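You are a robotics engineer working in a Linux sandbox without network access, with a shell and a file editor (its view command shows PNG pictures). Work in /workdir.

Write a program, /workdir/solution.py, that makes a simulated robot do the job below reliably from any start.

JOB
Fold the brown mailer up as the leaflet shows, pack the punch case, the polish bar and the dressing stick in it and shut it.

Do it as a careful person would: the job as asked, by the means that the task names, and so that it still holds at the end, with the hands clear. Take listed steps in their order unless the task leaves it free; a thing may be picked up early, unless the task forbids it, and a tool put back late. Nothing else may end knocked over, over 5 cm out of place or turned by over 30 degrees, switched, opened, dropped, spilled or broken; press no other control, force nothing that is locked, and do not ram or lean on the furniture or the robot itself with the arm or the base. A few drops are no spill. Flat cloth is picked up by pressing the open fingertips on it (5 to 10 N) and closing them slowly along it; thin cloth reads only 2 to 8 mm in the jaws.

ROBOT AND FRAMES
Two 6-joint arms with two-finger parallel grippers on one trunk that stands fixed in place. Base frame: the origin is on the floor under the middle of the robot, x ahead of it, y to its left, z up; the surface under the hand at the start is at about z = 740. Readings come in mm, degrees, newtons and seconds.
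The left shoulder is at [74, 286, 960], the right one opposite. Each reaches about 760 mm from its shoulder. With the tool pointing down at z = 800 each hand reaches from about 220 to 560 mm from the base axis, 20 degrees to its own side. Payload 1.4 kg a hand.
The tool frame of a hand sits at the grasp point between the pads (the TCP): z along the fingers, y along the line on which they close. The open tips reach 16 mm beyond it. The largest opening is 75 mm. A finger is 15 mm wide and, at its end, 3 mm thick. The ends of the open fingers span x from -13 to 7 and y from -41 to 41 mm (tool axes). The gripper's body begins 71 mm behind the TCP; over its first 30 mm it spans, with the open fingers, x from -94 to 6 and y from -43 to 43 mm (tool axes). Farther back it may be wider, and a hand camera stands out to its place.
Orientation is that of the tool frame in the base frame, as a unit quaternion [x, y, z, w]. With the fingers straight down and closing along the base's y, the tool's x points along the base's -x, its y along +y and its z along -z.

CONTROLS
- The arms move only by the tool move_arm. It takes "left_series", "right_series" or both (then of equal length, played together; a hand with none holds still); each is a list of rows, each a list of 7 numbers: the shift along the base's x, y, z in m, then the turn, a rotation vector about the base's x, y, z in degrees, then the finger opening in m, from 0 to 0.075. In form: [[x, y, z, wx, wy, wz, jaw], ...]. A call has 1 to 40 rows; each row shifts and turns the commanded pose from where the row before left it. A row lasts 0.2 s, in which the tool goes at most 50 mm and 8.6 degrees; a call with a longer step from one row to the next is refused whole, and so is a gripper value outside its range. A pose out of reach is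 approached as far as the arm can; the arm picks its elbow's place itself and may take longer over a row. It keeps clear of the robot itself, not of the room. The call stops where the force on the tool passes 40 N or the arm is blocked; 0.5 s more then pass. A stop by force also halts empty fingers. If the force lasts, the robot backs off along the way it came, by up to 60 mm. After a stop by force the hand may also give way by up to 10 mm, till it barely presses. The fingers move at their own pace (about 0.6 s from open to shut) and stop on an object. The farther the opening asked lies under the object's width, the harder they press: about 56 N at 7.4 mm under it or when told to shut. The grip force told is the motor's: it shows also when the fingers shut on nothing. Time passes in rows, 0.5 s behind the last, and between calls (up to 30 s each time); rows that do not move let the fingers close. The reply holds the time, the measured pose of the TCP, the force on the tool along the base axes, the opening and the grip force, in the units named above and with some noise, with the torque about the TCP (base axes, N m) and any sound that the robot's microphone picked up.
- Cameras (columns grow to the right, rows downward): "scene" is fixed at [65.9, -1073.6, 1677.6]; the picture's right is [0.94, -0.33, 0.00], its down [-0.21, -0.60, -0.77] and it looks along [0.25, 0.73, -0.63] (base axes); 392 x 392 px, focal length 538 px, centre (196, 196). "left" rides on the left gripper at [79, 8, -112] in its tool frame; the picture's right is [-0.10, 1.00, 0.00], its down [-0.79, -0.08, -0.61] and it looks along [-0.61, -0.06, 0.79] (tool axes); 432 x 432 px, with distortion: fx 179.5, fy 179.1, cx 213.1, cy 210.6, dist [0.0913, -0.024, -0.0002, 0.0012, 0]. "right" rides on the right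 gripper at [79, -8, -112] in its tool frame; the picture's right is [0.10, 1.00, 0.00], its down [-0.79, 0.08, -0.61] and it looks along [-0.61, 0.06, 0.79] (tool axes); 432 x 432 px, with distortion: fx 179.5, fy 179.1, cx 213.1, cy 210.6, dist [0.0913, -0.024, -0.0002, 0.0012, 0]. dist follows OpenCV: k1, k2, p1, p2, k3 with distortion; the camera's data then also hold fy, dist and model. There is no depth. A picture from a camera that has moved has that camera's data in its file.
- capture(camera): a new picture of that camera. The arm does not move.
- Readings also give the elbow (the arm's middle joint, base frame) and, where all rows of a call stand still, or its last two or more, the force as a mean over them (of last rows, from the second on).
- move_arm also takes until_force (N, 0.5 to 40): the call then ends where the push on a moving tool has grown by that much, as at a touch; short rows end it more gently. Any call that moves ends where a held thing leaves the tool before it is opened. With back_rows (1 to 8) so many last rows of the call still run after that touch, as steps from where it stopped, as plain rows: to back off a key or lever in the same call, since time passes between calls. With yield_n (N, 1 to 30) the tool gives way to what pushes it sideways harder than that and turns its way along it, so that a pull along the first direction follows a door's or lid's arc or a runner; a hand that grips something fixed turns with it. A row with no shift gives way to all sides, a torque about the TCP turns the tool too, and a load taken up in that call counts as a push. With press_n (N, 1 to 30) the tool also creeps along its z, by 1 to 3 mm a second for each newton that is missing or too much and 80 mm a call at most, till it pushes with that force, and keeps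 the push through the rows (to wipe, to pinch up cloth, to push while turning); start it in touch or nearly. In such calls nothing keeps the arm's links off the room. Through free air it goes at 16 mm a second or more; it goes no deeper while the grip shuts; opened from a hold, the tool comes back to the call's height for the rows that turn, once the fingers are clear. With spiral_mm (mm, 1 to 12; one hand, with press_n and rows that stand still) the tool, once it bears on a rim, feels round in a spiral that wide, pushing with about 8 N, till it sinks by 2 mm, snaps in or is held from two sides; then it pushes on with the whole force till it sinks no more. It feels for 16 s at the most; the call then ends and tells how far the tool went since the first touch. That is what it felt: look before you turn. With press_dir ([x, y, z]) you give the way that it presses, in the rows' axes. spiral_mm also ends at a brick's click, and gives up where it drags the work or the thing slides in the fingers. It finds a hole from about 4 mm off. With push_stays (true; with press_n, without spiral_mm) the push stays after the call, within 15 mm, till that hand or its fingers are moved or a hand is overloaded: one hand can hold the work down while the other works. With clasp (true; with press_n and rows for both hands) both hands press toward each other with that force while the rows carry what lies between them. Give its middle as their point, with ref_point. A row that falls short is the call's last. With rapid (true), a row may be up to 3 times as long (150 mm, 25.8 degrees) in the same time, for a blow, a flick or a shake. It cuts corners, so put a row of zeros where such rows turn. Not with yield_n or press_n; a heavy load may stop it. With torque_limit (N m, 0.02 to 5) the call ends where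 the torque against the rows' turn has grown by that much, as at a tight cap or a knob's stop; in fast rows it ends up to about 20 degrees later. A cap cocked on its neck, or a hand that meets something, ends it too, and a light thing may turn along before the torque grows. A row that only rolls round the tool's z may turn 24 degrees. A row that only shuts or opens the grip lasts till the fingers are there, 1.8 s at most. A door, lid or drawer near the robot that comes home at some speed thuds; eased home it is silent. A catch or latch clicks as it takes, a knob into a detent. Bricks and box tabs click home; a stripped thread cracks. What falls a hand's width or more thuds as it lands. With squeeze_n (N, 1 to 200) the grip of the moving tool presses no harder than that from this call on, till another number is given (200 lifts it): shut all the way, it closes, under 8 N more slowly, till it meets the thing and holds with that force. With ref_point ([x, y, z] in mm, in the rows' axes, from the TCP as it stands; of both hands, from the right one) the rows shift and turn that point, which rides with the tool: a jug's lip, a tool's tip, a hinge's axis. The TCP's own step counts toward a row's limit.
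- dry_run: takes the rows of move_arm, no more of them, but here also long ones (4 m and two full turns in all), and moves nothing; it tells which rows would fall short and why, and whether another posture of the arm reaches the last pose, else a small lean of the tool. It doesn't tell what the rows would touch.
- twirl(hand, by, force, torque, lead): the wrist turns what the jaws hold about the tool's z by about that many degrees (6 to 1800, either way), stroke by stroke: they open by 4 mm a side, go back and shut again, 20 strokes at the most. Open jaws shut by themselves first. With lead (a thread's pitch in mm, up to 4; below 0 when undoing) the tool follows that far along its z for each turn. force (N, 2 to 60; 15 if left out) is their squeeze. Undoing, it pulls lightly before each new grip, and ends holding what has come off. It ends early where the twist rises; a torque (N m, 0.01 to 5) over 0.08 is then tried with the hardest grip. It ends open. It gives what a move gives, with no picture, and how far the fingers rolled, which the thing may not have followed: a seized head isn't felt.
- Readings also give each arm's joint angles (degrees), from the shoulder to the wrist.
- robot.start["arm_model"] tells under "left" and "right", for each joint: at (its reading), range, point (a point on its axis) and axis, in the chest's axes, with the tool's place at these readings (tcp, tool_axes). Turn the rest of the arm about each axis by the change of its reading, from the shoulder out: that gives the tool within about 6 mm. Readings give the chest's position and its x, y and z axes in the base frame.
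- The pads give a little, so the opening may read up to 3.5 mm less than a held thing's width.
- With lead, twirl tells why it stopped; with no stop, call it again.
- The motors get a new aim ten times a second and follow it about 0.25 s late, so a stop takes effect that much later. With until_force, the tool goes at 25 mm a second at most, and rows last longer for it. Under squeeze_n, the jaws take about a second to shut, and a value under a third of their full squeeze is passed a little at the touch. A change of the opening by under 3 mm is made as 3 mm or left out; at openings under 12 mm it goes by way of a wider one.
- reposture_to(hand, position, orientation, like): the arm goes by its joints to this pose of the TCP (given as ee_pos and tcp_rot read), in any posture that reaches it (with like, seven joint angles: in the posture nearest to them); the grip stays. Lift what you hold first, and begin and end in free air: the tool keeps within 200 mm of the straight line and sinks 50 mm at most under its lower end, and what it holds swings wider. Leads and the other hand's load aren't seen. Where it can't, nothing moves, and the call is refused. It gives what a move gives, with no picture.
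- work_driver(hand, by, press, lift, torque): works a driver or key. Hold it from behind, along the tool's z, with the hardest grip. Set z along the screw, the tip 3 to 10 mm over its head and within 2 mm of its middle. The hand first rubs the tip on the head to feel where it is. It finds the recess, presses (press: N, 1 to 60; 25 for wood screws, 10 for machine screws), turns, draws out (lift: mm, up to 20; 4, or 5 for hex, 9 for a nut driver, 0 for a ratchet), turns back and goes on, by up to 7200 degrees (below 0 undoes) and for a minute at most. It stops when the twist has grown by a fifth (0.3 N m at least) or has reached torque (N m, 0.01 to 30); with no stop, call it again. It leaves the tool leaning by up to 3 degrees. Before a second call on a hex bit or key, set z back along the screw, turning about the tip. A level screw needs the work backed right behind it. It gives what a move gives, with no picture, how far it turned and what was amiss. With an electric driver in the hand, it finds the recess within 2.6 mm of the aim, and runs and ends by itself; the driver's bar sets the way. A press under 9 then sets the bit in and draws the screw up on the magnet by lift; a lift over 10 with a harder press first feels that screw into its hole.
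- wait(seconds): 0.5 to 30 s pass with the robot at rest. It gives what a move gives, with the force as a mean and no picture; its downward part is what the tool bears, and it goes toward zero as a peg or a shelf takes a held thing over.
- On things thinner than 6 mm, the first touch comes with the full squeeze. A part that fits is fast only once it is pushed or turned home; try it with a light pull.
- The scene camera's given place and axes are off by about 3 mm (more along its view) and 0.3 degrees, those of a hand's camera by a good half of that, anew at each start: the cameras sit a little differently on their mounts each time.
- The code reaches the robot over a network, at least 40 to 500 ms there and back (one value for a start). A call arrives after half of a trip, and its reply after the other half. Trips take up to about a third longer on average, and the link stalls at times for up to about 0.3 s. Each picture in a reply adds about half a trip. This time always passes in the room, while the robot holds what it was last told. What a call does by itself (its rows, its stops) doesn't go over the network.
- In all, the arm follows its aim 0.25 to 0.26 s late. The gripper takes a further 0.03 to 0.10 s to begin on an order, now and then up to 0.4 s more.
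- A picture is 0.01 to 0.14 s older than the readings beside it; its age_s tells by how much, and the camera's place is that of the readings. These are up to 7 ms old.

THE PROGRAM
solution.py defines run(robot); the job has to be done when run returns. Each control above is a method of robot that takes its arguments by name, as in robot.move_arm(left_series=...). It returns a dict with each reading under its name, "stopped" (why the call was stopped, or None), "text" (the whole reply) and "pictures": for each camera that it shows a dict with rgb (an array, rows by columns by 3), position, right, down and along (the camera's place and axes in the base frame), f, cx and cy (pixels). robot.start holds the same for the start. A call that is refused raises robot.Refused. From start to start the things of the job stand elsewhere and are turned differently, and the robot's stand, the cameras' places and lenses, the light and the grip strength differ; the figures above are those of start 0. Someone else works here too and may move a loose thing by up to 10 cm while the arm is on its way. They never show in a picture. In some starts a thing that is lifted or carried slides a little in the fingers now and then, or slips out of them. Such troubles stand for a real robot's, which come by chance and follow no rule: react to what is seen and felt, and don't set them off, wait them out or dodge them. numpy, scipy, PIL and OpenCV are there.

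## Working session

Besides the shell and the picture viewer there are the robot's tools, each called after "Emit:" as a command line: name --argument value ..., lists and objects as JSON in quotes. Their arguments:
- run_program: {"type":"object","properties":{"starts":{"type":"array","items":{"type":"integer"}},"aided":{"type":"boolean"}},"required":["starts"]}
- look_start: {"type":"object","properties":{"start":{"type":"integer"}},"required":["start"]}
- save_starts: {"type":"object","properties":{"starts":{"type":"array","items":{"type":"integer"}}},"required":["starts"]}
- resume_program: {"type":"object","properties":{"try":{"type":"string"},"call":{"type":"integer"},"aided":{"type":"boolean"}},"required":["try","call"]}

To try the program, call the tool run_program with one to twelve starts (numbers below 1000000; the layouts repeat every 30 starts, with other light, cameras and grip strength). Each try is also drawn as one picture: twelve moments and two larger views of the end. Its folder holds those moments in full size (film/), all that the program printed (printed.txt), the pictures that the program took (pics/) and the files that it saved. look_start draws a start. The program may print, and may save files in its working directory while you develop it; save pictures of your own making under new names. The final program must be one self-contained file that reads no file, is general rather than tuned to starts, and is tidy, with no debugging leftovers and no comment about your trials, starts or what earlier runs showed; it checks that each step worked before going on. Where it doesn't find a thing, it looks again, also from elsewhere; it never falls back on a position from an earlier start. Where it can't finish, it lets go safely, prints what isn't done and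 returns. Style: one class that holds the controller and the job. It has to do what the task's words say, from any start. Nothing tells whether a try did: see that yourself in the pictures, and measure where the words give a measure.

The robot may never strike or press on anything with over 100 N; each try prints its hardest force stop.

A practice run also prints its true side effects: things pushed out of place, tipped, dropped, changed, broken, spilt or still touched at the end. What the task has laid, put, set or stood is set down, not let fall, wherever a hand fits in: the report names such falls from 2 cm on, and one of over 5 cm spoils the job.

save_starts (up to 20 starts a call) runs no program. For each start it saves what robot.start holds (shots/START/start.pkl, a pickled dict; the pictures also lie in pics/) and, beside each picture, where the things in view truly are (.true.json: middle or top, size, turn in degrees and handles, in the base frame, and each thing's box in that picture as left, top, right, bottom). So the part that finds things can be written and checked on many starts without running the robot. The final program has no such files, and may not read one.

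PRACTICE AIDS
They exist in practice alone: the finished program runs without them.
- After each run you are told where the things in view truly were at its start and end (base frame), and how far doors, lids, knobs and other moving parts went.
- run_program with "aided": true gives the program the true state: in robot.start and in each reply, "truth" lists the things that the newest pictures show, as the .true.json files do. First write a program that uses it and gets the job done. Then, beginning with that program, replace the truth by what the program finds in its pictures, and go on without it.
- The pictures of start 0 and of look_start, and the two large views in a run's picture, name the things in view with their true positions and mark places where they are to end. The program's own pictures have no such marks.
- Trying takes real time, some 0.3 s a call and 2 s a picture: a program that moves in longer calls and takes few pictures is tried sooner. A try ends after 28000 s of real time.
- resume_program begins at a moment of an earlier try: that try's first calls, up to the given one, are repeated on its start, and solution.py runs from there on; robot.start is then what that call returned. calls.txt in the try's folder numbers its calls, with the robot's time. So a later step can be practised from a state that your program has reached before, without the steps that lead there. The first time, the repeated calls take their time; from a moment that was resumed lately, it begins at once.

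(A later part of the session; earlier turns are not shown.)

```bash
cd /workdir && cat src/e_fold.py
```

```text
    # ---------------------------------------------------------------------------- holds on the card

    def at(self, point, turn=EYE, jaw=None, spot=TIP, force=ZERO, moment=ZERO):
        """Like hand_pose, in the mailer frame."""
        frame, origin = mailer_frame(self.place)
        return hand_pose(origin + frame @ point, frame @ turn, jaw, spot, frame @ force, frame @ moment)

    def on_panel(self, name, angles, point, depth=HALF):
        """Where a point of the flat blank is at these crease angles, and its panel's axes (mailer frame)."""
        turn, shift = panel_frames(ZERO, {**self.angles, **angles})[name]
        return turn @ (*point, depth) + shift - TABLE * UP, turn

    def face_grip(self, side, name, angles, point, azimuth, jaw=None, force=ZERO, through=None, moment=ZERO):
        """The jaws on both faces of a panel, the hand lying in its plane toward azimuth."""
        tip, turn = self.on_panel(name, angles, point)
        z, y = -rz(azimuth)[:, 0], -side * UP
        lever = ZERO if through is None else through - tip
        axes = turn @ np.column_stack([np.cross(y, z), y, z])
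        return self.at(tip, axes @ DOWN, jaw, TIP, force, moment + np.cross(lever, force) / 1000)

    def poke(self, name, angles, point, turn, force=0.0, down=0.0):
        """The shut fingertips against a panel's outer face, pushing to fold it."""
        tip, axes = self.on_panel(name, angles, point, 0)
        inward, tool = axes[:, 2], turn @ DOWN
        tip = tip - inward * (8 * abs(tool[:, 0] @ inward) + 3 * abs(tool[:, 1] @ inward))
        return self.at(tip, turn, 0, TIP, force * (inward - down * UP))

    def hold_down(self, side, point, turn, force, way=UP, spot=CORNER):
        """Sets the shut fingertips down along way and keeps them pressing.  Returns the way back."""
        def above(distance, press=0):
            return self.at(point + distance * way, turn, 0, spot, -press * UP)

        clear = min(115, 190 - 1.7 * point[2])
        self.travel(side, above(clear))
        self.move(side, above(8), speed=20)
        self.settle(side)
        self.move(side, above(0), above(0, force), speed=4, hold=1)
        return above(0), above(clear)

    def hold_bottom(self, side, force):
        """Holds the mailer by its bottom, reaching in under the standing lid."""
        turn = ry(-23) @ rx(-4 * side)
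        return self.hold_down(side, np.array([-12, 37 * side, 2]), turn, force, turn[:, 2])

    def pinch(self, side, hinge, azimuth, length, top, tilt=0, inset=3, press=16, squeeze=10):
        """Tips up a flat panel between one fingertip on its crease and one at its edge.

        Returns the pose as a function of height, lean and opening, and whether the panel came along.
        """
        jaw = min(75, length - inset + 6.5)
        spot = ({1: 7, 0: -1, -1: -9}[np.sign(tilt)], -side * jaw / 2, 16)
        point = np.array([*hinge, 0]) - inset * rz(azimuth)[:, 0]

        def pose(height, lean, opening=None, far=0, near=0):
            turn = rz(azimuth) @ ry(lean) @ rx(side * tilt) @ rz(90 * side)
            across = turn[:, 1] * side * (jaw + 1)
            return self.at(point + height * UP, turn, opening, spot, -(far + near) * UP,
                           np.cross(across, -near * UP) / 1000)

        self.move(side, pose(30, -2.6, jaw))
        self.move(side, pose(8, -2.6), speed=15)
        self.settle(side)
        self.move(side, pose(0, -2.6), pose(0, -2.6, None, press, 1), speed=4, hold=1)
        self.move(side, *[pose(0, lean, jaw - 25, press) for lean in sweep(-2.6, 1, 0.26)],
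                  *[pose(0, lean, None, press, -1) for lean in (2, 4, 7)], rows=1, squeeze=squeeze)
        self.move(side, *[pose(0, lean, None, press - 2, -2) for lean in sweep(7, top, 5)])
        return pose, self.opening(side) > 58

    # ------------------------------------------------------------------------------------- folding

    def slide_to(self, goal):
        """Slides the blank to a place with a fingertip on each side wall."""
        lid_up = self.angles["back"] > 45
        turn = {side: rx(-8 * side) @ rz(side * (25 if lid_up else -45)) for side in SIDES}
        start, press = self.place.copy(), 6

        def pose(side, height, way=0.0, down=0.0, pull=0.0):
            def spot(u):
                frame, origin = mailer_frame(start + u * (goal - start))
                near = min(start[0] - side * 210 * sin(start[2]), goal[0] - side * 210 * sin(goal[2]))
                return origin + frame @ (np.clip(270 - near, -15, 45), 210 * side, height)

            course = spot(1) - spot(0)
            return hand_pose(spot(way), turn[side], 0, (0, 0, 16), pull * course / (norm(course) + 2) - down * UP)

        def both(stages, **options):
            self.move(1, *[pose(1, *stage) for stage in stages],
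                      other=[pose(-1, *stage) for stage in stages], **options)

        self.travel(1, pose(1, 110), other=[pose(-1, 110)])
        both([(14,)])
        both([(2,), (2, 0, press)], rows=3)
        length = norm((goal - start)[:2]) + 3.6 * abs(goal[2] - start[2])
        both([(2, way, press, 0.55 * press) for way in [0, *sweep(0, 1, 10 / length), 1, 1]]
             + [(2, 1, press / 2, 0.27 * press), (2, 1), (14, 1), (30, 1), (70, 1), (110, 1)], rows=1)
        self.place = np.array(goal, float)

    def crease_front(self):
        """Tips the front wall up far enough for a fingertip to get behind its edge."""
        side = self.lead
        self.travel(side, self.at((-97, 68 * side, 110), rz(90 * side), 75))
        pose, _ = self.pinch(side, (-59, 68 * side), 0, 72.5, 30)
        self.move(side, pose(3, 30, 75), hold=2, squeeze=200)
        self.move(side, pose(12, 20), pose(20, 5), pose(100, 0))
        self.angles["front"] = 11

    def raise_front(self):
        """Hooks the front wall up and presses it far over, so that it springs back to upright."""
        side, start, top = self.lead, self.angles["front"], 152

        def pose(angle, radius, depth=0.0, jaw=28.0, inward=0.0, onward=0.0, down=0.0, clear=0.0):
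            out, over = -ry(angle)[:, 0], ry(angle)[:, 2]
            point = np.array([-59, 68 * side, HALF]) + radius * out - (HALF + clear) * over
            return self.at(point, rz(90 * side), jaw, (-1, side * jaw / 2, 16 - depth),
                           onward * over - inward * out - down * UP)

        def hook(angle, radius=72.5, share=1.0, clear=0.0):
            return pose(angle, radius, np.interp(angle, (60, 85), (9, 14)), np.interp(angle, (60, 85), (75, 28)),
                        share * np.interp(angle, (40, 80), (4, 0)), share * wall_moment(angle) / 0.0725, 0, clear)

        start = min(start, 80)
        before = hook(start, 80, 0, 8 * sin(start))
        self.travel(side, lifted(before, 90), other=[self.at((20, -110 * side, 130), rx(25 * side), 0)])
        self.move(side, lifted(before, 12))
        self.move(side, before, speed=10)
        release = self.hold_down(-side, np.array([28, 5 * side, 2]), rx(38 * side), 20)
        self.settle(side)
        self.move(side, pose(start, 72.5, 9, before.jaw, 4 * (start < 60)), speed=4, hold=1)
        self.move(side, *[hook(angle) for angle in sweep(start, 85, 5)])
        self.move(side, *[pose(angle, 59, onward=wall_moment(angle) / 0.059) for angle in sweep(85, 135, 6)])
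        self.move(side, pose(137, 59, onward=1, down=7), rows=3)
        self.move(-side, *release)
        self.move(side, pose(145, 59, onward=1, down=11), pose(top, 59, onward=1, down=16), rows=4, hold=2)
        self.move(side, *[pose(angle, 59, down=(angle - 83) / 10) for angle in (top, 145, 138, 131, 125)])
        self.move(side, *[pose(angle, 59) for angle in (110, 95, 85)], pose(85, 130), speed=30)
        self.angles.update({"front": 83, ("front ear", 1): -8, ("front ear", -1): -8})

    def raise_back(self):
        """One hand tips the back wall up, the other takes it by an ear and turns it far over."""
        side, top = self.lead, 153
        start = self.angles["back"] if self.angles["back"] > 40 else 58
        ear = ("back ear", -side)

        def hold(angle, jaw=None, out=0, moment=0.0, down=0.0):
            bend = np.interp(angle, (58, 80, 105, 135, 145, 155), (5, 0, 0, -9, -19, -42))
            couple = moment / 0.118
            through = np.array([59 * (down - couple) / (down + couple + 1e-9), -95 * side, 0])
            return self.face_grip(-side, ear, {"back": angle, ear: bend}, (112 + 0.44 * out, -side * (131 + 0.9 * out)),
                                  -63 * side, jaw, -(couple + down) * UP, through)

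        def turning(angle):
            binding = np.interp(angle, (137, 143, 155), (0, 0.25, 0.5))
            return hold(angle, None, 0, wall_moment(angle) + binding, np.interp(angle, (135, 145), (2, 5)))

        pinched = None
        if self.angles["back"] <= 40:
            self.travel(side, self.at((-20, 117 * side, 140), EYE, 75), self.at((90, 117 * side, 90), rz(-90 * side)))
            pinched, held = self.pinch(side, (59, 117 * side), 180, 69.5, start + 1, -3, -1, 20, 14)
            if not held:
                self.move(side, pinched(3, start, 75), hold=2, squeeze=200)
                self.move(side, pinched(30, 0), pinched(100, 0))
                return
            self.angles["back"] = start
        self.travel(-side, hold(start, 36, 32))
        self.move(-side, hold(start), speed=20)
        self.grip(-side, 0)
        held = self.opening(-side) > 1
        if pinched:
            self.move(side, pinched(3, start, 75), other=[turning(start)], hold=2)
            self.move(side, pinched(25, start - 5), self.at((20, 215 * side, 130), rx(-25 * side) @ rz(-90 * side), 0))
        if held:
            self.move(-side, *map(turning, [*sweep(start, 135, 5), *sweep(135, top, 1.5)]), hold=2)
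            self.move(-side, *[hold(angle, down=np.interp(angle, (85, 148), (0, 4)))
                               for angle in (top, *sweep(top, 86, 10))], hold=1)
            self.angles["back"] = 83
        self.grip(-side, 36, hold=2)
        self.move(-side, hold(86 if held else start, None, 32))

    def fold_ears(self, side):
        """Pushes the ears of one side far in, so that they come to rest square to their walls."""
        release = self.hold_bottom(-side, 15)
        for wall in ("back", "front"):
            if self.angles[wall + " ear", side] < EAR_IN:
                self.fold_ear(side, wall)
        self.travel(side, self.lookout(side))
        self.move(-side, *release)

    def fold_ear(self, side, wall):
        name, end, top = (wall + " ear", side), 1 if wall == "back" else -1, 153
        start, standing = self.angles[name] - 16, min(self.angles[wall] + 3, 86)
        stages, *leans = np.array(EAR_LEANS[wall]).T

        def pose(angle, height, force=0.0):
            back, out, yaw = (np.interp(angle, stages, lean) for lean in leans)
            return self.poke(name, {wall: standing, name: angle}, (end * (59 + height), 142 * side),
                             ry(-back) @ rx(-side * out) @ rz(side * yaw), force, 0.6 * (angle > 55))

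        def push(angle):
            return 0.032 * (0.4 * max(angle, 0) + 8) * (angle > -5)

        self.travel(side, drawn_back(pose(start, 24), 100))
        self.move(side, pose(start, 24), speed=20)
        self.move(side, *[pose(angle, np.interp(angle, (55, top), (24, 13)), push(angle))
                          for angle in [*sweep(start, 130, 6), *sweep(130, top, 4)]], hold=2)
        self.move(side, *[pose(angle, np.interp(angle, (95, top), (9, 13)), push(top) * (angle - 85) / (top - 85))
                          for angle in sweep(top, 95, 7.5)], pose(72, 10), drawn_back(pose(72, 10), 100))
        self.angles[name] = 85

    def set_upright(self, side, wall):
        """Takes a wall lightly by its ear and stands it up, as the ear has to fit into the side wall."""
        end, start = 1 if wall == "back" else -1, self.angles[wall]

        def pose(angle, jaw=None, down=0):
            point = np.array([59 * end, 96 * side, HALF]) + ry(-end * (angle - 78)) @ (-25 * end, 0, 47)
            turn = ry(-29 - end * (4 + 0.6 * (angle - 78)))
            return self.at(point, turn, jaw, TIP, -down * UP, np.array([0, -0.015 * end * down, 0]))

        self.travel(side, drawn_back(pose(start), 60, 40))
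        self.move(side, pose(start), speed=20)
        self.grip(side, 0, 12, 4)
        self.move(side, pose(93, None, 4), rows=6, hold=1)
        self.move(side, pose(87), rows=3)
        self.grip(side, 40, hold=2)
        self.move(side, drawn_back(pose(87), 60))
        self.angles[wall] = 84

    def roll_side(self, side):
        """Raises a side wall, rolls its inner half in over the ears and presses the tabs home."""
        def way(angle):
            return np.array([0, side * cos(angle), sin(angle)])

        def under(outer, top, inner, radius):
            flap = outer + top + inner
            return (np.array([8, 98 * side, HALF]) + 73.3 * way(outer) + 6.9 * way(outer + top)
                    + radius * way(flap) - HALF * way(flap + 90))

        def finger(point, tilt, jaw, force=ZERO, lean=33):
            turn = rz(side * 15 * min(1, tilt / 30) * (lean - 10) / 23) @ ry(-lean) @ rx(-side * tilt)
            return self.at(point, turn, jaw, (4 * (lean > 12), -side * jaw / 2, 16), force)

        def fork(top, inner, radius):
            point, flap = under(88, top, inner, radius), 88 + top + inner
            wide = abs(point[1] - 101 * side)
            high = np.clip(point[2] - 35, 0, np.sqrt(max(75 ** 2 - wide ** 2, 0)))
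            return finger(point, bearing(wide, high), np.hypot(wide, high), 2 * (way(flap + 90) + way(flap))[2] * UP)

        release = self.hold_bottom(-side, 10)
        if self.angles["outer", side] + self.angles["top", side] + self.angles["inner", side] < 10:
            self.crease_side(side)
        self.move(side, finger((8, 270 * side, 60), 50, 0, lean=10), finger((8, 262 * side, 8), 50, 0, lean=10))
        self.move(side, finger((8, 238 * side, 5), 50, 0, lean=10), speed=8)
        stages = [(3, 2, 18), (15, 5, 20), (30, 7, 22), (45, 8, 22), (65, 8, 22), (80, 8, 22)]
        self.move(side, *[finger(under(*stage, radius) - 4 * way(sum(stage) + 90), 50, 0, 0.83 * way(sum(stage) + 90), lean)
                          for stage, radius, lean in zip(stages, np.linspace(55, 44, 6), np.linspace(10, 33, 6))], speed=12)
        self.angles.update({("outer", side): 88, ("top", side): 30, ("inner", side): 30})
        self.move(side, finger(under(80, 8, 22, 44) - 2 * way(200), 50, 75, 1.2 * way(200)), hold=2)
        self.move(side, fork(30, 25, 44), fork(55, 28, 46), fork(75, 30, 48), rows=3, squeeze=200)
        self.move(-side, *release)
        self.travel(-side, self.lookout(-side))
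        self.angles.update({("top", side): 85, ("inner", side): 95})
        for pair in (((90, 35, 51), (95, 48, 54)), ((95, 60, 56), (95, 72, 58)), ((92, 84, 58), (90, 90, 58))):
            self.move(side, *[fork(*stage) for stage in pair], rows=3)
        self.grip(side, 0)
        self.press_tabs(side)

    def crease_side(self, side):
        """Tips the inner half of a side wall up far enough for the fingertips to get under it."""
        self.travel(side, self.at((-42, 215 * side, 120), ry(-8), 75))
        for _ in range(3):
            pose, held = self.pinch(side, (-45, 178.2 * side), -90 * side, 71.1, 31, 10, 3, 18, 12)
            self.move(side, pose(3, 31, 75), hold=2, squeeze=200)
            self.move(side, pose(15, 22), pose(50, 0))
            if held:
                return
        raise RuntimeError("the side wall slips out of the pinch")

    def press_tabs(self, side):
        """With the jaws still astride the double wall, bears on its top with the palm till it clicks."""
        def pose(height, jaw=None, palm=0, fingers=0):
            turn = ry(-34)
            moment = np.cross(turn @ DOWN @ (7, 0, -87), -palm * UP) / 1000
            return self.at((10, 95 * side, height), turn, jaw, TIP, -(palm + fingers) * UP, moment)

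        before = self.clicks
        self.move(side, pose(18), rows=2, hold=2, squeeze=6)
        self.move(side, pose(13, None, 3, 3), rows=3)
        for height, palm in ((10, 9), (8, 15), (7, 20), (6, 25)):
            heard = self.clicks > before
            self.move(side, pose(height, None, palm, 3), rows=3, hold=1)
            if heard:
                break
        self.move(side, pose(10, None, 3), rows=3)
        self.grip(side, 30, hold=2)
        self.move(side, drawn_back(pose(10), 100))
        if self.clicks > before:
            self.locked.append(side)

    # ------------------------------------------------------------------------------------ shutting

    def tuck_grip(self, side, bend=0.0, jaw=None, out=0, moment=0.0):
        point = np.array([287 + out * cos(55), side * (62 + out * sin(55))])
        return self.face_grip(side, "tuck", {"tuck": bend}, point, 55 * side, jaw, moment=np.array([0, -moment, 0]))

    def take_tuck(self, side):
        bend = self.angles["tuck"]
        self.travel(side, self.tuck_grip(side, bend, 40, 70))
        self.move(side, self.tuck_grip(side, bend, None, 15))
        self.settle(side)
        self.move(side, self.tuck_grip(side, bend), speed=10)
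        self.grip(side, 0, hold=4)
        if self.opening(side) < 1:
            raise RuntimeError("the tuck flap is not in the jaws")

    def leave_tuck(self, side):
        self.grip(side, 30, hold=2)
        self.move(side, self.tuck_grip(side, self.angles["tuck"], None, 70))

    def fold_wing(self, side):
        """Pushes a wing of the lid far in while the other hand holds the lid by its tuck flap."""
        name, top = ("wing", side), 160
        start = self.angles[name] - 16

        def pose(angle, force=0.0):
            back = np.interp(angle, (-15, 30, 90, 162), (-8, 3, 18, 42))
            return self.poke(name, {name: angle}, (198, 137.3 * side), ry(-back) @ rx(-45 * side) @ rz(65 * side), force)

        def push(angle):
            return 0.05 * (0.4 * max(angle, 0) + 8) * (angle > -5)

        self.take_tuck(-side)
        self.travel(side, drawn_back(pose(start), 60))
        self.move(side, pose(start), speed=20)
        self.move(side, *[pose(angle, push(angle)) for angle in [*sweep(start, 130, 8), *sweep(130, top, 3)]], hold=2)
        self.move(side, *[pose(angle, push(top) * max(0, angle - 88) / (top - 88)) for angle in sweep(top, 75, 12.5)],
                  drawn_back(pose(75), 60))
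        self.angles[name] = 95
        self.leave_tuck(-side)

    def hold_wall(self, side):
        """Holds the box by the top of a side wall, clear of the lid's way."""
        return self.hold_down(side, np.array([-10, 96 * side, 77]), rx(-45 * side), 12, unit(np.array([0, 0.6 * side, 1])), TIP)

    def bend_tuck(self):
        side = -1
        release = self.hold_wall(-side)
        self.take_tuck(side)
        self.move(side, *[self.tuck_grip(side, bend, moment=0.22 * min(1, bend / 14))
                          for bend in sweep(self.angles["tuck"], 80, 9)], hold=1)
        self.move(side, *[self.tuck_grip(side, bend, moment=tuck_moment(bend)) for bend in (70, 55, 42)])
        self.angles["tuck"] = 41
        self.leave_tuck(side)
        self.move(-side, *release)

    def shut_lid(self):
        """Takes lid and tuck flap in the fork of the jaws, leads the flap in and presses the lid down."""
        side, on_lid, on_tuck = -1, 42, 48
        hinge = np.array([59, -25, HALF]) + 72.7 * ry(-self.angles["back"])[:, 0]

        def way(angle):
            return np.array([-sin(angle), 0, cos(angle)])

        def touches(lid, tuck):
            fold = hinge + 115 * way(lid)
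            return (fold - on_lid * way(lid) + HALF * way(lid - 90),
                    fold + on_tuck * way(lid + tuck) + HALF * way(lid + tuck - 90))

        def by_tuck(lid, tuck, lean, clear=0):
            across = 1000 * tuck_moment(tuck) / on_tuck
            along = (1000 * lid_moment(lid) - across * (on_tuck + 115 * cos(tuck))) / (115 * sin(tuck))
            point = touches(lid, tuck)[1] + (clear + 0.1 * max(0, 20 - lid)) * way(lid + tuck - 90)
            return self.at(point, ry(-lean) @ rx(max(0, 20 - 0.7 * lid)) @ rz(90), 75, (-1, 37.5, 16),
                           across * way(lid + tuck + 90) + along * way(lid + tuck))

        def by_both(lid, tuck, narrower):
            back, front = touches(lid, tuck)
            middle, span = (back + front) / 2, back - front
            out = unit(middle - hinge)
            force = np.cross(out, (0, 1, 0)) * 1000 * lid_moment(lid) / norm(middle - hinge) - 4 * out
            return self.at(middle, ry(-bearing(span[0], span[2])) @ rz(90), norm(span) - narrower, TIP, force)

        def by_lid(lid, lean, force, jaw=75, clear=0):
            return self.at(touches(lid, 90)[0] + clear * way(lid - 90), ry(-lean) @ rz(90), jaw,
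                           (-1, -jaw / 2, 16), force * way(lid + 90))

        release = self.hold_wall(-side)
        self.travel(side, self.at((-20, -140, 260), ry(-20) @ rx(25) @ rz(50), 75), by_tuck(0, 40, 18, 30))
        self.move(side, by_tuck(0, 40, 18, 2), speed=10)
        self.move(side, by_tuck(7, 50, 15), by_tuck(14, 59, 10), by_tuck(26, 64, 2), by_tuck(33, 74, -4), rows=3)
        self.angles.update(lid=40, tuck=100)
        self.move(side, by_both(36, 85, 0), by_both(40, 100, 2), by_both(44, 114, 6), rows=3, hold=2, squeeze=10)
        self.angles.update(lid=60, tuck=110)
        self.move(side, by_both(52, 114, 6), by_both(58, 114, 6), by_both(63, 114, 6), rows=3)
        self.move(side, by_lid(66, 20, 3, 58), by_lid(72, 4, 4, 60), rows=3, squeeze=200)
        self.angles.update(lid=90, tuck=90)
        self.move(side, by_lid(80, -2, 5, 60), by_lid(88, -6, 7, 60), by_lid(90, -6, 12, 60), rows=3, hold=2)
        self.move(side, by_lid(90, -6, 0, 60), by_lid(90, -6, 0, 60, 70), rows=3)
        self.move(-side, *release)
```

```bash
cd /workdir && cat src/f_pack.py src/g_job.py dv/dev.py dv/r1.py dv/lib.py dv/mock.py mk.sh lc.sh mont.py
```

```text
    # ------------------------------------------------------------------------------------- packing

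    def needed_floor(self):
        """The cells that the mailer and the hands at work on it will sweep."""
        if self.locked:
            return abs(CELLS[..., 1] - self.place[1]) < 170
        stops = [self.place, *self.stations.values()]
        middle = [name for name in PANELS if name == "base" or name[0] in ("outer", "top", "inner")]
        outlines = [outline for start, end, names in zip(stops, stops[1:], (PANELS, PANELS, middle))
                    for u in np.linspace(0, 1, 8) for outline in footprint(start + u * (end - start), names)]
        beside = np.array([(-60, -315), (-60, 315), (75, 315), (75, -315)]) + stops[-1][:2]
        return on_map([*outlines, beside], 10) | (abs(CELLS[..., 1] - stops[-1][1]) < 170)

    def spot_for(self, name, packs):
        """The nearest place in easy reach and out of the way that a pack can be slid to, and how dear that is."""
        here, side = packs[name], self.side_of(name)
        others = [pack_outline(other, place) for other, place in packs.items() if other != name]
        shape = np.uint8(on_map([pack_outline(name, np.array([*CELLS[15, 15, :2], here[2]]))])[:31, :31])
        mailer = footprint(self.place, ["base"] if self.locked else PANELS)
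        passable = cv2.erode(np.float32(self.floor & ~on_map(others + mailer)), shape)
        free = cv2.erode(np.uint8(self.floor & ~self.needed_floor() & ~on_map(others, 22)), shape) > 0
        reach = norm((CELLS - arm_foot(side))[..., :2])
        spots = CELLS[free & (reach > 245) & (reach < 505) & (CELLS[..., 1] * side > 225)][:, :2]
        if not len(spots):
            return here, 1e4
        ways = here[:2] + np.linspace(0, 1, 30)[:, None] * (spots[:, None] - here[:2])
        blocked = 1 - sample(passable, (ways - CELLS[0, 0, :2])[..., ::-1] / CELL).mean(1)
        costs = norm(spots - here[:2]) * (1 + 10 * blocked)
        return np.r_[spots[costs.argmin()], here[2]], costs.min()

    def pack_in_the_way(self):
        """The pack that is best slid aside first, and where to; None when the blank has room."""
        plans = []
        for order in permutations(self.packs):
            packs, total = dict(self.packs), 0
            for name in order:
                packs[name], cost = self.spot_for(name, packs)
                total += cost
            plans.append((total, [(name, packs[name]) for name in order
                                  if norm(packs[name] - self.packs[name]) > 16 and self.tries["slide the " + name] < 3]))
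        return next(iter(min(plans, key=lambda plan: plan[0])[1]), None)

    def slide_pack(self, name, spot):
        """Slides a pack over the table with a fingertip on it."""
        side, (start, end) = self.side_of(name), (self.packs[name][:2], spot[:2])

        def pose(point, height, press=0.0, pull=0.0):
            force = np.array([*(pull * press * unit(end - start)), -press])
            return hand_pose((*point, TABLE + height), self.leaning_toward(side, point), 0, (4, 0, 16), force)

        top = PACKS[name][2]
        self.travel(side, drawn_back(pose(start, top), 70, 0))
        self.move(side, pose(start, top + 12))
        self.move(side, pose(start, top), pose(start, top, 6), pose(start, top, 6, 0.55), rows=3)
        self.move(side, pose(end, top, 6, 0.55), speed=15, hold=2)
        self.move(side, pose(end, top), pose(end, top + 15), drawn_back(pose(end, top), 70))
        self.packs[name] = spot
        self.look_for(name)

    def pick(self, name):
        """Grips a pack across its width and lifts it.  Tells whether it is held."""
        side, (x, y, yaw), width = self.side_of(name), self.packs[name], PACKS[name][1]
        turn = rz((yaw + 45 * side + 90) % 180 - 90 - 45 * side)
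        out = np.array([x, y, 960]) - arm_foot(side)

        def pose(height, jaw=None):
            nearer = unit(out) * np.interp(norm(out), (400, 505), (0, 0.8)) * max(0, height - 25)
            return hand_pose(np.array([x, y, TABLE + height]) - nearer, turn, jaw, ON_PACK)

        self.travel(side, pose(80, width + 26))
        self.move(side, pose(25))
        self.settle(side)
        self.move(side, pose(3), speed=12, hold=1)
        self.grip(side, 0, 20, 5)
        if not self.holds(side, name):
            self.grip(side, width + 26)
        self.move(side, pose(18), pose(110), speed=25, hold=1)
        return self.holds(side, name)

    def holds(self, side, name):
        return abs(self.opening(side) - PACKS[name][1]) < 4

    def pack(self, name):
        """Lays a pack in the box, on those before it, where the hand has room beside the lid."""
        self.look_for(name)
        spot = self.spot_for(name, self.packs)[0]
        if norm(spot - self.packs[name]) > 30:
            self.slide_pack(name, spot)
        side, width, lean = self.side_of(name), PACKS[name][1], 13
        level = 2 * HALF + sum(PACKS[other][2] for other in self.packed)

        def pose(above, jaw=None):
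            turn = ry(-lean) @ rz(-90 * side)
            return drawn_back(self.at((12, 0, level + 3 + width / 2 * sin(lean)), turn, None, ON_PACK), above, jaw)

        way_in = [self.at((-30, 280 * side, 130), ry(-lean) @ rz(-50 * side), None, ON_PACK),
                  self.at((-50, 160 * side, 120), ry(-lean) @ rz(-70 * side), None, ON_PACK), pose(115 - level)]
        if not self.pick(name):
            return
        self.travel(side, *way_in)
        if self.holds(side, name):
            self.move(side, pose(12), speed=25)
            self.settle(side)
            self.move(side, pose(-1), speed=5, hold=2)
            self.grip(side, width + 10, hold=4)
            self.move(side, pose(110 - level), speed=25, hold=1)
        if self.sees_inside(side, name, level):
            self.packed.append(name)
            del self.packs[name]
        self.travel(side, self.at((-40, 160 * side, 140), ry(-lean) @ rz(-60 * side)))

    # ------------------------------------------------------------------------------------- the job

    def get_ready(self):
        """Finds the blank, the arms' errors, the free table and the packs, and chooses where to work."""
        for _ in range(3):
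            shots = self.survey()
            if self.calibrate(shots):
                break
        else:
            raise RuntimeError("the flat mailer is not to be seen")
        views = [self.view(shot) for shot in shots]
        self.floor = map_floor(views, self.place)
        for name in PACKS:
            score, self.packs[name] = max(find_pack(view, name, self.floor) for view in views)
            self.packs[name] = np.array(self.packs[name] if score > 0.6 else self.place)
            self.look_for(name)
        ahead = CELLS[:, 0, 0][self.floor[:, abs(CELLS[0, :, 1]) < 150].mean(1) > 0.6]
        edge, end = ahead[0], ahead[np.argmax(np.diff(ahead, append=9999) > 30)]
        taken = CELLS[0, :, 1][self.floor[abs(CELLS[:, 0, 0] - 395) < 70].mean(0) < 0.7]
        middle = max(0, taken[taken < 0].max(initial=-600) + 340) + min(0, taken[taken > 0].min(initial=600) - 320)
        self.lead = side = 1 if self.place[1] - 3 * self.place[2] + 10 * middle > 0 else -1
        self.stations = {"front": np.array([max(min(385, end - 318), edge + 135), 40 * side, -22 * side]),
                         "back": np.array([max(min(355, end - 322), edge + 70), 45 * side, -4 * side]),
                         "sides": np.array([390, middle, 0])}

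    def at_station(self, station, what, action):
        """The step itself if the blank lies where it is done, else the slide that takes it there."""
        off = self.place - self.stations[station]
        if self.locked or (norm(off[:2]) < 16 and abs(off[2]) < 4.5):
            return what, action
        return f"slide the blank to where I {what}", lambda: self.slide_to(self.stations[station])

    def next_step(self):
        """The first step of the leaflet that is not done as things stand: its name and how it is done."""
        angles = self.angles
        if not self.locked and angles["front"] < WALL_UP:
            if angles["front"] >= 6:
                return self.at_station("front", "raise the front wall", self.raise_front)
            if aside := self.pack_in_the_way():
                return "slide the " + aside[0], lambda: self.slide_pack(*aside)
            return self.at_station("front", "crease the front wall", self.crease_front)
        if not self.locked and angles["back"] < WALL_UP:
            return self.at_station("back", "raise the back wall", self.raise_back)
        loose = [side for side in SIDES if side not in self.locked]
        for side in loose:
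            if min(angles["front ear", side], angles["back ear", side]) < EAR_IN:
                return self.at_station("sides", f"fold the {HAND[side]} ears in", lambda: self.fold_ears(side))
        if loose:
            side, rolling = loose[-1], f"roll the {HAND[loose[-1]]} wall in"
            for wall in ("back", "front"):
                standing = f"stand the {wall} wall up"
                if not self.locked and angles[wall] < 83 and self.tries[standing] <= self.tries[rolling]:
                    return standing, lambda: self.set_upright(side, wall)
            return self.at_station("sides", rolling, lambda: self.roll_side(side))
        for name in PACKS:
            if name not in self.packed:
                return "pack the " + name, lambda: self.pack(name)
        if angles["lid"] > LID_SHUT:
            return None
        for side in SIDES:
            if angles["wing", side] < WING_IN:
                return f"bend the {HAND[side]} wing", lambda: self.fold_wing(side)
        if angles["tuck"] < 28:
            return "bend the tuck flap", self.bend_tuck
        return "shut the lid", self.shut_lid

    def let_go(self):
        """Takes the load off both hands, opens them and draws them clear."""
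        for side in SIDES:
            self.take_over(side)
            here = self.aim[side]
            if here.tcp[2] < TABLE + 170 or self.opening(side) > 1:
                self.grip(side, min(75, self.opening(side) + 15))
                self.move(side, drawn_back(here, 90), speed=20)

    def work(self):
        self.get_ready()
        while step := self.next_step():
            what, action = step
            self.tries[what] += 1
            if self.tries[what] > 5:
                raise RuntimeError(f"I cannot {what}")
            try:
                action()
            except (RuntimeError, self.robot.Refused) as trouble:
                print(f"While I {what}: {trouble}")
                self.let_go()
            self.withdraw()
            self.look()


import pickle, builtins, time, traceback, sys
np.set_printoptions(precision=1, suppress=True, linewidth=200)
_LOG = []
def log(*a):
    _LOG or _LOG.append(open('log.txt', 'w')); builtins.print(*a, file=_LOG[0], flush=True)
def short(n): return n if isinstance(n, str) else 'lr'[n[1] < 0] + ''.join(w[:2] for w in n[0].split())
def crease_of(name):
    side = 1 if 'left' in name else -1 if 'right' in name else 0
    for key in ('front ear', 'back ear', 'wing', 'outer', 'top', 'inner', 'tuck', 'lid', 'front', 'back'):
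        if key in name: return (key, side) if side else key
def read_truth(things):
    T = {t['name']: t for t in things}; m = T.get('brown mailer')
    place = m and np.array([*m['centre'][:2], (m['yaw'] + 270) % 360 - 180])
    angles = {crease_of(n): t['now'] for n, t in T.items() if 'now' in t and 'mailer' in n}
    packs = {n: np.array([*t['centre'], t['yaw'], t['tilt']]) for n, t in T.items() if n in PACKS}
    return place, angles, packs, m and m['tilt']
class Spy:
    def __init__(s, robot): s.r = robot; s.start = robot.start; s.Refused = robot.Refused; s.n = 0; s.place = None; s.angles = dict(FLAT); s.packs = {}; s.told = dict(FLAT); s.toldplace = np.zeros(3); s.t = 0; s.take(s.start)
    def take(s, r):
        s.t = r.get('time', s.t)
        if 'truth' not in r: return
        place, angles, packs, tilt = read_truth(r['truth']); s.angles.update(angles); s.packs.update(packs); s.tilt = tilt
        if place is not None: s.place = place
        ch = [f'{short(k)}={v:.0f}' for k, v in s.angles.items() if abs(v - s.told[k]) > 2.5]
        s.told.update({k: v for k, v in s.angles.items() if abs(v - s.told[k]) > 2.5})
        if s.place is not None and abs((s.place - s.toldplace) * [1, 1, 2]).max() > 3: s.toldplace = s.place; ch.append(f'm={s.place.astype(int)}')
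        if tilt and tilt > 3: ch.append(f'tilt={tilt}')
        if ch: log(f'   > {s.n}', *ch)
    def __getattr__(s, name):
        def call(**k):
            r = getattr(s.r, name)(**k); s.n += 1; s.take(r)
            extra = [l[:110] for l in r['text'].split('\n') if l and not l.startswith(('stops so far', 'left_', 'right_', 'chest', 'time', 'left joints', 'right joints'))]
            if name != 'capture' and extra: log(f'   !! {s.n}', extra)
            return r
        return call
class Dev(Packer):
    def __init__(s, robot):
        s.record = []; s.lag = []; super().__init__(Spy(robot))
    def shoot(s, side):
        shot = super().shoot(side); r = s.robot
        s.record.append(dict(n=r.n, side=side, q=shot[1], mount=shot[3:], meta={k: v for k, v in shot[2].items() if k != 'rgb'}, png=cv2.imencode('.png', shot[2]['rgb'])[1], truth=(r.place, dict(r.angles), dict(r.packs)), belief=(s.place.copy(), dict(s.angles)), error=s.error, jaw=s.opening(side), where=[f.name for f in traceback.extract_stack()[-7:-1]]))
        return shot
    def travel(s, side, *a, **k):
        super().travel(side, *a, **k)
        if k.get('hold'): s.lag += [(h, s.joints_to(h, s.aim[h]), s.joints(h), s.trend[h].copy()) for h in (SIDES if k.get('other') else [side])]
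    def save(s): pickle.dump(dict(record=s.record, lag=s.lag, error=s.error), open('rec.pkl', 'wb'))
def run(robot):
    d = Dev(robot)
    try:
        shots = d.survey(); t = time.time(); ok = d.calibrate(shots); log(ok, d.place, d.robot.place, time.time() - t)
        for s in SIDES: log(d.error[s])
    finally: d.save()
import pickle,sys,time,json,glob,os
SRC=''.join(open(f).read()+'\n' for f in sorted(glob.glob('/workdir/src/*.py')))
open('/tmp/all.py','w').write(SRC)
exec(compile(SRC,'/tmp/all.py','exec'))
np.set_printoptions(precision=1,suppress=True,linewidth=200)
from scipy.spatial import cKDTree
def box(x,y,z,d=6):
    g=[np.linspace(a,b,max(2,int(abs(b-a)/d)+1)) for a,b in (x,y,z)]; P=np.stack(np.meshgrid(*g,indexing='ij'),-1); m=np.ones(P.shape[:3],bool); m[1:-1,1:-1,1:-1]=0; return P[m]
import functools
@functools.lru_cache(None)
def hand_parts(j,s):
    parts={}; f=[]
    for z in np.arange(16,-61,-3.):
        x0=np.interp(z,[-60,-55,-42,16],[-72,-70,-55,-9]); t=np.interp(z,[-60,0,16],[21,5,3])
        for x in np.linspace(x0,6.5,int((6.5-x0)/4)+2):
            for sg in (1,-1): f+=[(x,sg*j/2,z),(x,sg*(j/2+t),z)]
    parts['finger']=np.array(f); w=max(43,j/2+22)
    parts['rack']=np.r_[box((-94,-70),(-w,w),(-71,-60)),box((-94,6),(-43,43),(-88,-71))]
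    a=np.radians(np.arange(0,360,15)); parts['cyl']=np.array([(-44+28*np.cos(b),28*np.sin(b),z) for b in a for z in np.arange(-200,-88,8.)])
    parts['cam']=np.r_[box((66,92),(8*s-13,8*s+13),(-133,-107)),box((-16,70),(8*s-5,8*s+5),(-125,-115))]
    return parts
def wrist_cloud(s,q):
    pts,ax,tcp,R=arm_chain(s,q); out=[]; a=np.radians(np.arange(0,360,30))
    def tube(p0,p1,r):
        d=unit(p1-p0); u=unit(np.cross(d,[0.3,0.5,0.8])); v=np.cross(d,u); t=np.linspace(0,1,int(norm(p1-p0)/10)+2)
        return ((p0+(p1-p0)*t[:,None])[:,None]+r*(np.cos(a)[:,None]*u+np.sin(a)[:,None]*v)).reshape(-1,3)
    W=pts[4]
    return np.vstack([tube(W+(pts[3]-W)*0.4,W+(pts[3]-W)*1.4,32),tube(pts[3],pts[2],30),tube(W,W+85*ax[4]*s,30)])
def cloud(s,pose):
    parts={k:v@pose.axes.T+pose.tcp for k,v in hand_parts(int(pose.jaw or 0),s).items()}
    parts['arm']=wrist_cloud(s,joints_for(s,pose.tcp,pose.axes)); return parts
def pdist(P,name,frames):
    R,t=frames[name]; L=(P-t)@R; a=PANELS[name].outline
    L=L[(abs(L[:,2])<25)&(L[:,:2]>a.min(0)-25).all(1)&(L[:,:2]<a.max(0)+25).all(1)]
    if not len(L): return 99
    b=np.roll(a,-1,0); e=b-a
    w=L[:,None,:2]-a; u=np.clip((w*e).sum(-1)/(e*e).sum(-1),0,1); de=np.linalg.norm(w-u[...,None]*e,axis=-1).min(1)
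    cr=((a[:,1]>L[:,None,1])!=(b[:,1]>L[:,None,1]))&(L[:,None,0]<a[:,0]+(L[:,None,1]-a[:,1])*e[:,0]/np.where(e[:,1]==0,1e-9,e[:,1]))
    return np.hypot(np.where(cr.sum(1)%2==1,0,de),np.maximum(abs(L[:,2]-1.5)-1.5,0)).min()
def body_gap(P):
    B=P[(abs(P[:,1])<260)&(P[:,2]<900)]
    return B[:,0].min()-180 if len(B) else 99
def hands_gap(C): return cKDTree(np.vstack(list(C[1].values()))).query(np.vstack(list(C[-1].values())))[0].min()
def short(n): return n if isinstance(n,str) else 'lr'[n[1]<0]+'.'+n[0].replace(' ','_')
def layout(n):
    T={}
    for f in glob.glob(f'/workdir/shots/{n}/pics/*.true.json'):
        for t in json.load(open(f))['things']: T.setdefault(t['name'],t)
    m=T['brown mailer']; return np.array([*m['centre'][:2],(m['yaw']+270)%360-180]),T
def start_of(n): return pickle.load(open(f'/workdir/shots/{n}/start.pkl','rb'))
FLAT=dict.fromkeys(CREASES,0.0)
def load(run):
    R=pickle.load(open(glob.glob(f'/workdir/runs/{run}*/rec.pkl')[0],'rb'))
    for r in R['record']: r['picture']=dict(r['meta'],rgb=cv2.imdecode(r['png'],1)); r['shot']=old_shot(r,R) if 'mount' not in r else Shot(r['side'],r['q'],r['picture'],*r['mount'])
    return R
class Stub:
    def __init__(s,n=27): s.start=start_of(n)
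def camera_axes(p): return np.column_stack([p['right'],p['down'],p['along']])
def old_shot(r,R):
    s,q,p=r['side'],r['q'],r['picture']; tcp,ax=tool_at(s,q); L=min((l for l in R['lag'] if l[0]==s),key=lambda l:abs(l[2]-q).max())
    return Shot(s,q+sag(s,q)-BACKLASH*L[3],p,ax.T@(p['position']-tcp),ax.T@camera_axes(p))
# usage: mock.py layout [lead]  -- offline run of the job with a perfect robot: joint room and clearances
exec(open('/workdir/dv/lib.py').read())
import traceback
class Robot:
    Refused=KeyError
    def __init__(s,n): s.start=start_of(n); s.r=dict(s.start,stopped=None,text='click'); s.n=0; s.rows=0
    def move_arm(s,**k):
        s.n+=1
        for side,h in HAND.items():
            p=np.array(s.r[h+'_ee_pos']); R=Rotation.from_quat(s.r[h+'_tcp_rot'])
            assert len(k.get(h+'_series',[]))<=40
            for row in k.get(h+'_series',[]):
                assert norm(row[:3])<0.05 and norm(row[3:6])<8.6
                p=p+np.array(row[:3])*1000; R=Rotation.from_rotvec(row[3:6],degrees=True)*R; s.r[h+'_gripper_width']=row[6]*1000
                note(f'{h[0]} joint',joint_room(side,Pose(p,R.as_matrix()))+1)
            s.r[h+'_ee_pos']=list(p); s.r[h+'_tcp_rot']=list(R.as_quat())
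        s.rows+=max(len(k.get(h+'_series',[])) for h in HAND.values()); return dict(s.r)
NOTES={}
def note(k,v):
    if v<6:
        w=[f for f in traceback.extract_stack() if f.filename=='/tmp/all.py' and f.name not in ('work','<lambda>','play','move','travel','grip','both')]
        key='/'.join(f'{f.name}:{f.lineno}' for f in w[-2:]); d=NOTES.setdefault(key,{}); d[k]=min(d.get(k,9),round(v))
class Mock(Packer):
    free=False
    def settle(s,side): pass
    def look(s): pass
    def survey(s): return []
    def look_for(s,name):
        try: super().look_for(name)
        except StopIteration: pass
    def shoot(s,side): raise StopIteration
    def sees_inside(s,*a): return True
    def holds(s,*a): return True
    def opening(s,side): return 65
    def travel(s,*a,**k): s.free=True; super().travel(*a,**k); s.free=False
    def play(s,steps,squeeze=None):
        N=max(map(len,steps.values())); F=panel_frames(s.place,s.angles)
        for i in sorted({*range(0,N,2),N-1}):
            C={h:cloud(h,steps[h][min(i,len(steps[h])-1)] if h in steps else s.aim[h]) for h in SIDES}
            for h in steps:
                for k,P in C[h].items():
                    if k=='finger' and not s.free: continue
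                    note(f'{HAND[h][0]} {k}/table',P[:,2].min()-TABLE); note(f'{HAND[h][0]} {k}/robot',body_gap(P)+25)
                    for n in PANELS: note(f'{HAND[h][0]} {k}/{short(n)}',pdist(P,n,F))
                    Q=P[(abs(P[:,1])<230)&(P[:,2]<1000)]
                    if len(Q): note(f'{HAND[h][0]} {k}/leaflet',s.end-(Q[:,0]-0.4*(Q[:,2]-TABLE)).max())
            note('hands',hands_gap(C)-12)
        super().play(steps,squeeze)
    def get_ready(s):
        n=int(sys.argv[1]); s.place,T=layout(n); s.packs={k:np.array([*T[k]['centre'][:2],T[k]['yaw']]) for k in PACKS}
        edge=int(sys.argv[3]) if len(sys.argv)>3 else 180; s.end=end=edge+520; s.floor=(CELLS[...,0]>edge)&(CELLS[...,0]<end)&(abs(CELLS[...,1])<480)
        s.lead=side=int(sys.argv[2]); s.withdraw()
        for k in PACKS: s.look_for(k)
        s.stations={"front":np.array([max(min(385,end-318),edge+135),40*side,-22*side]),"back":np.array([max(min(355,end-322),edge+70),45*side,-4*side]),"sides":np.array([390,0,0])}
    def press_tabs(s,side):
        s.angles.update({(k,side):90 for k in ('outer','top','inner','front ear','back ear')},front=88,back=88); super().press_tabs(side)
r=Robot(int(sys.argv[1])); m=Mock(r); m.work()
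for k,v in NOTES.items(): print(k,' '.join(f'{a}={b}' for a,b in v.items()))
print(dict(m.tries),r.n,r.rows)
#!/bin/bash
cd /workdir; cat "$@" > solution.py; python3 -c "import ast;ast.parse(open('solution.py').read())"
#!/bin/bash
# compact log: angle changes only
cd /workdir; f=$(ls -d runs/*/ | tail -1); grep -v "^t" ${f}log.txt | tail -${1:-200} | sed 's/^   > //; s/, /,/g' | cut -c1-150 | tr '\n' '|' ; echo; grep -A22 Traceback ${f}printed.txt | tail -4
import sys,glob,cv2,numpy as np
# mont.py run cam [cols scale crop(x0,y0,x1,y1) first last]
run=sorted(glob.glob(f'runs/{sys.argv[1]}*'))[-1]; cam=sys.argv[2]
kw=dict(a.split('=') for a in sys.argv[3:])
fs=sorted(glob.glob(f'{run}/pics/*_{cam}.png')) if cam!='film' else sorted(glob.glob(f'{run}/film/*.png'))
if 'n' in kw:
    ns=set(int(x) for x in kw['n'].split(',')); fs=[f for f in fs if int(f.split('/')[-1].split('_')[0]) in ns]
if 'r' in kw:
    a,b=map(int,kw['r'].split(',')); fs=[f for f in fs if a<=int(f.split('/')[-1].split('_')[0])<=b]
if 'last' in kw: fs=fs[-int(kw['last']):]
ims=[]
for f in fs:
    im=cv2.imread(f)
    if 'left' in f or 'right' in f: im=im[::-1,::-1].copy()
    if cam=='*': im=cv2.resize(im,(432,432))
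    if 'c' in kw: x0,y0,x1,y1=map(int,kw['c'].split(',')); im=im[y0:y1,x0:x1]
    s=float(kw.get('s',1)); im=cv2.resize(im,None,fx=s,fy=s,interpolation=cv2.INTER_CUBIC if s>1 else cv2.INTER_AREA)
    cv2.putText(im,f.split('/')[-1][:-4],(3,14),0,0.5,(0,255,255),1); ims.append(im)
k=int(kw.get('k',4))
while len(ims)%k: ims.append(0*ims[0])
out=np.vstack([np.hstack(ims[i:i+k]) for i in range(0,len(ims),k)]); cv2.imwrite(kw.get('o','v/a.png'),out); print(run,out.shape)
```

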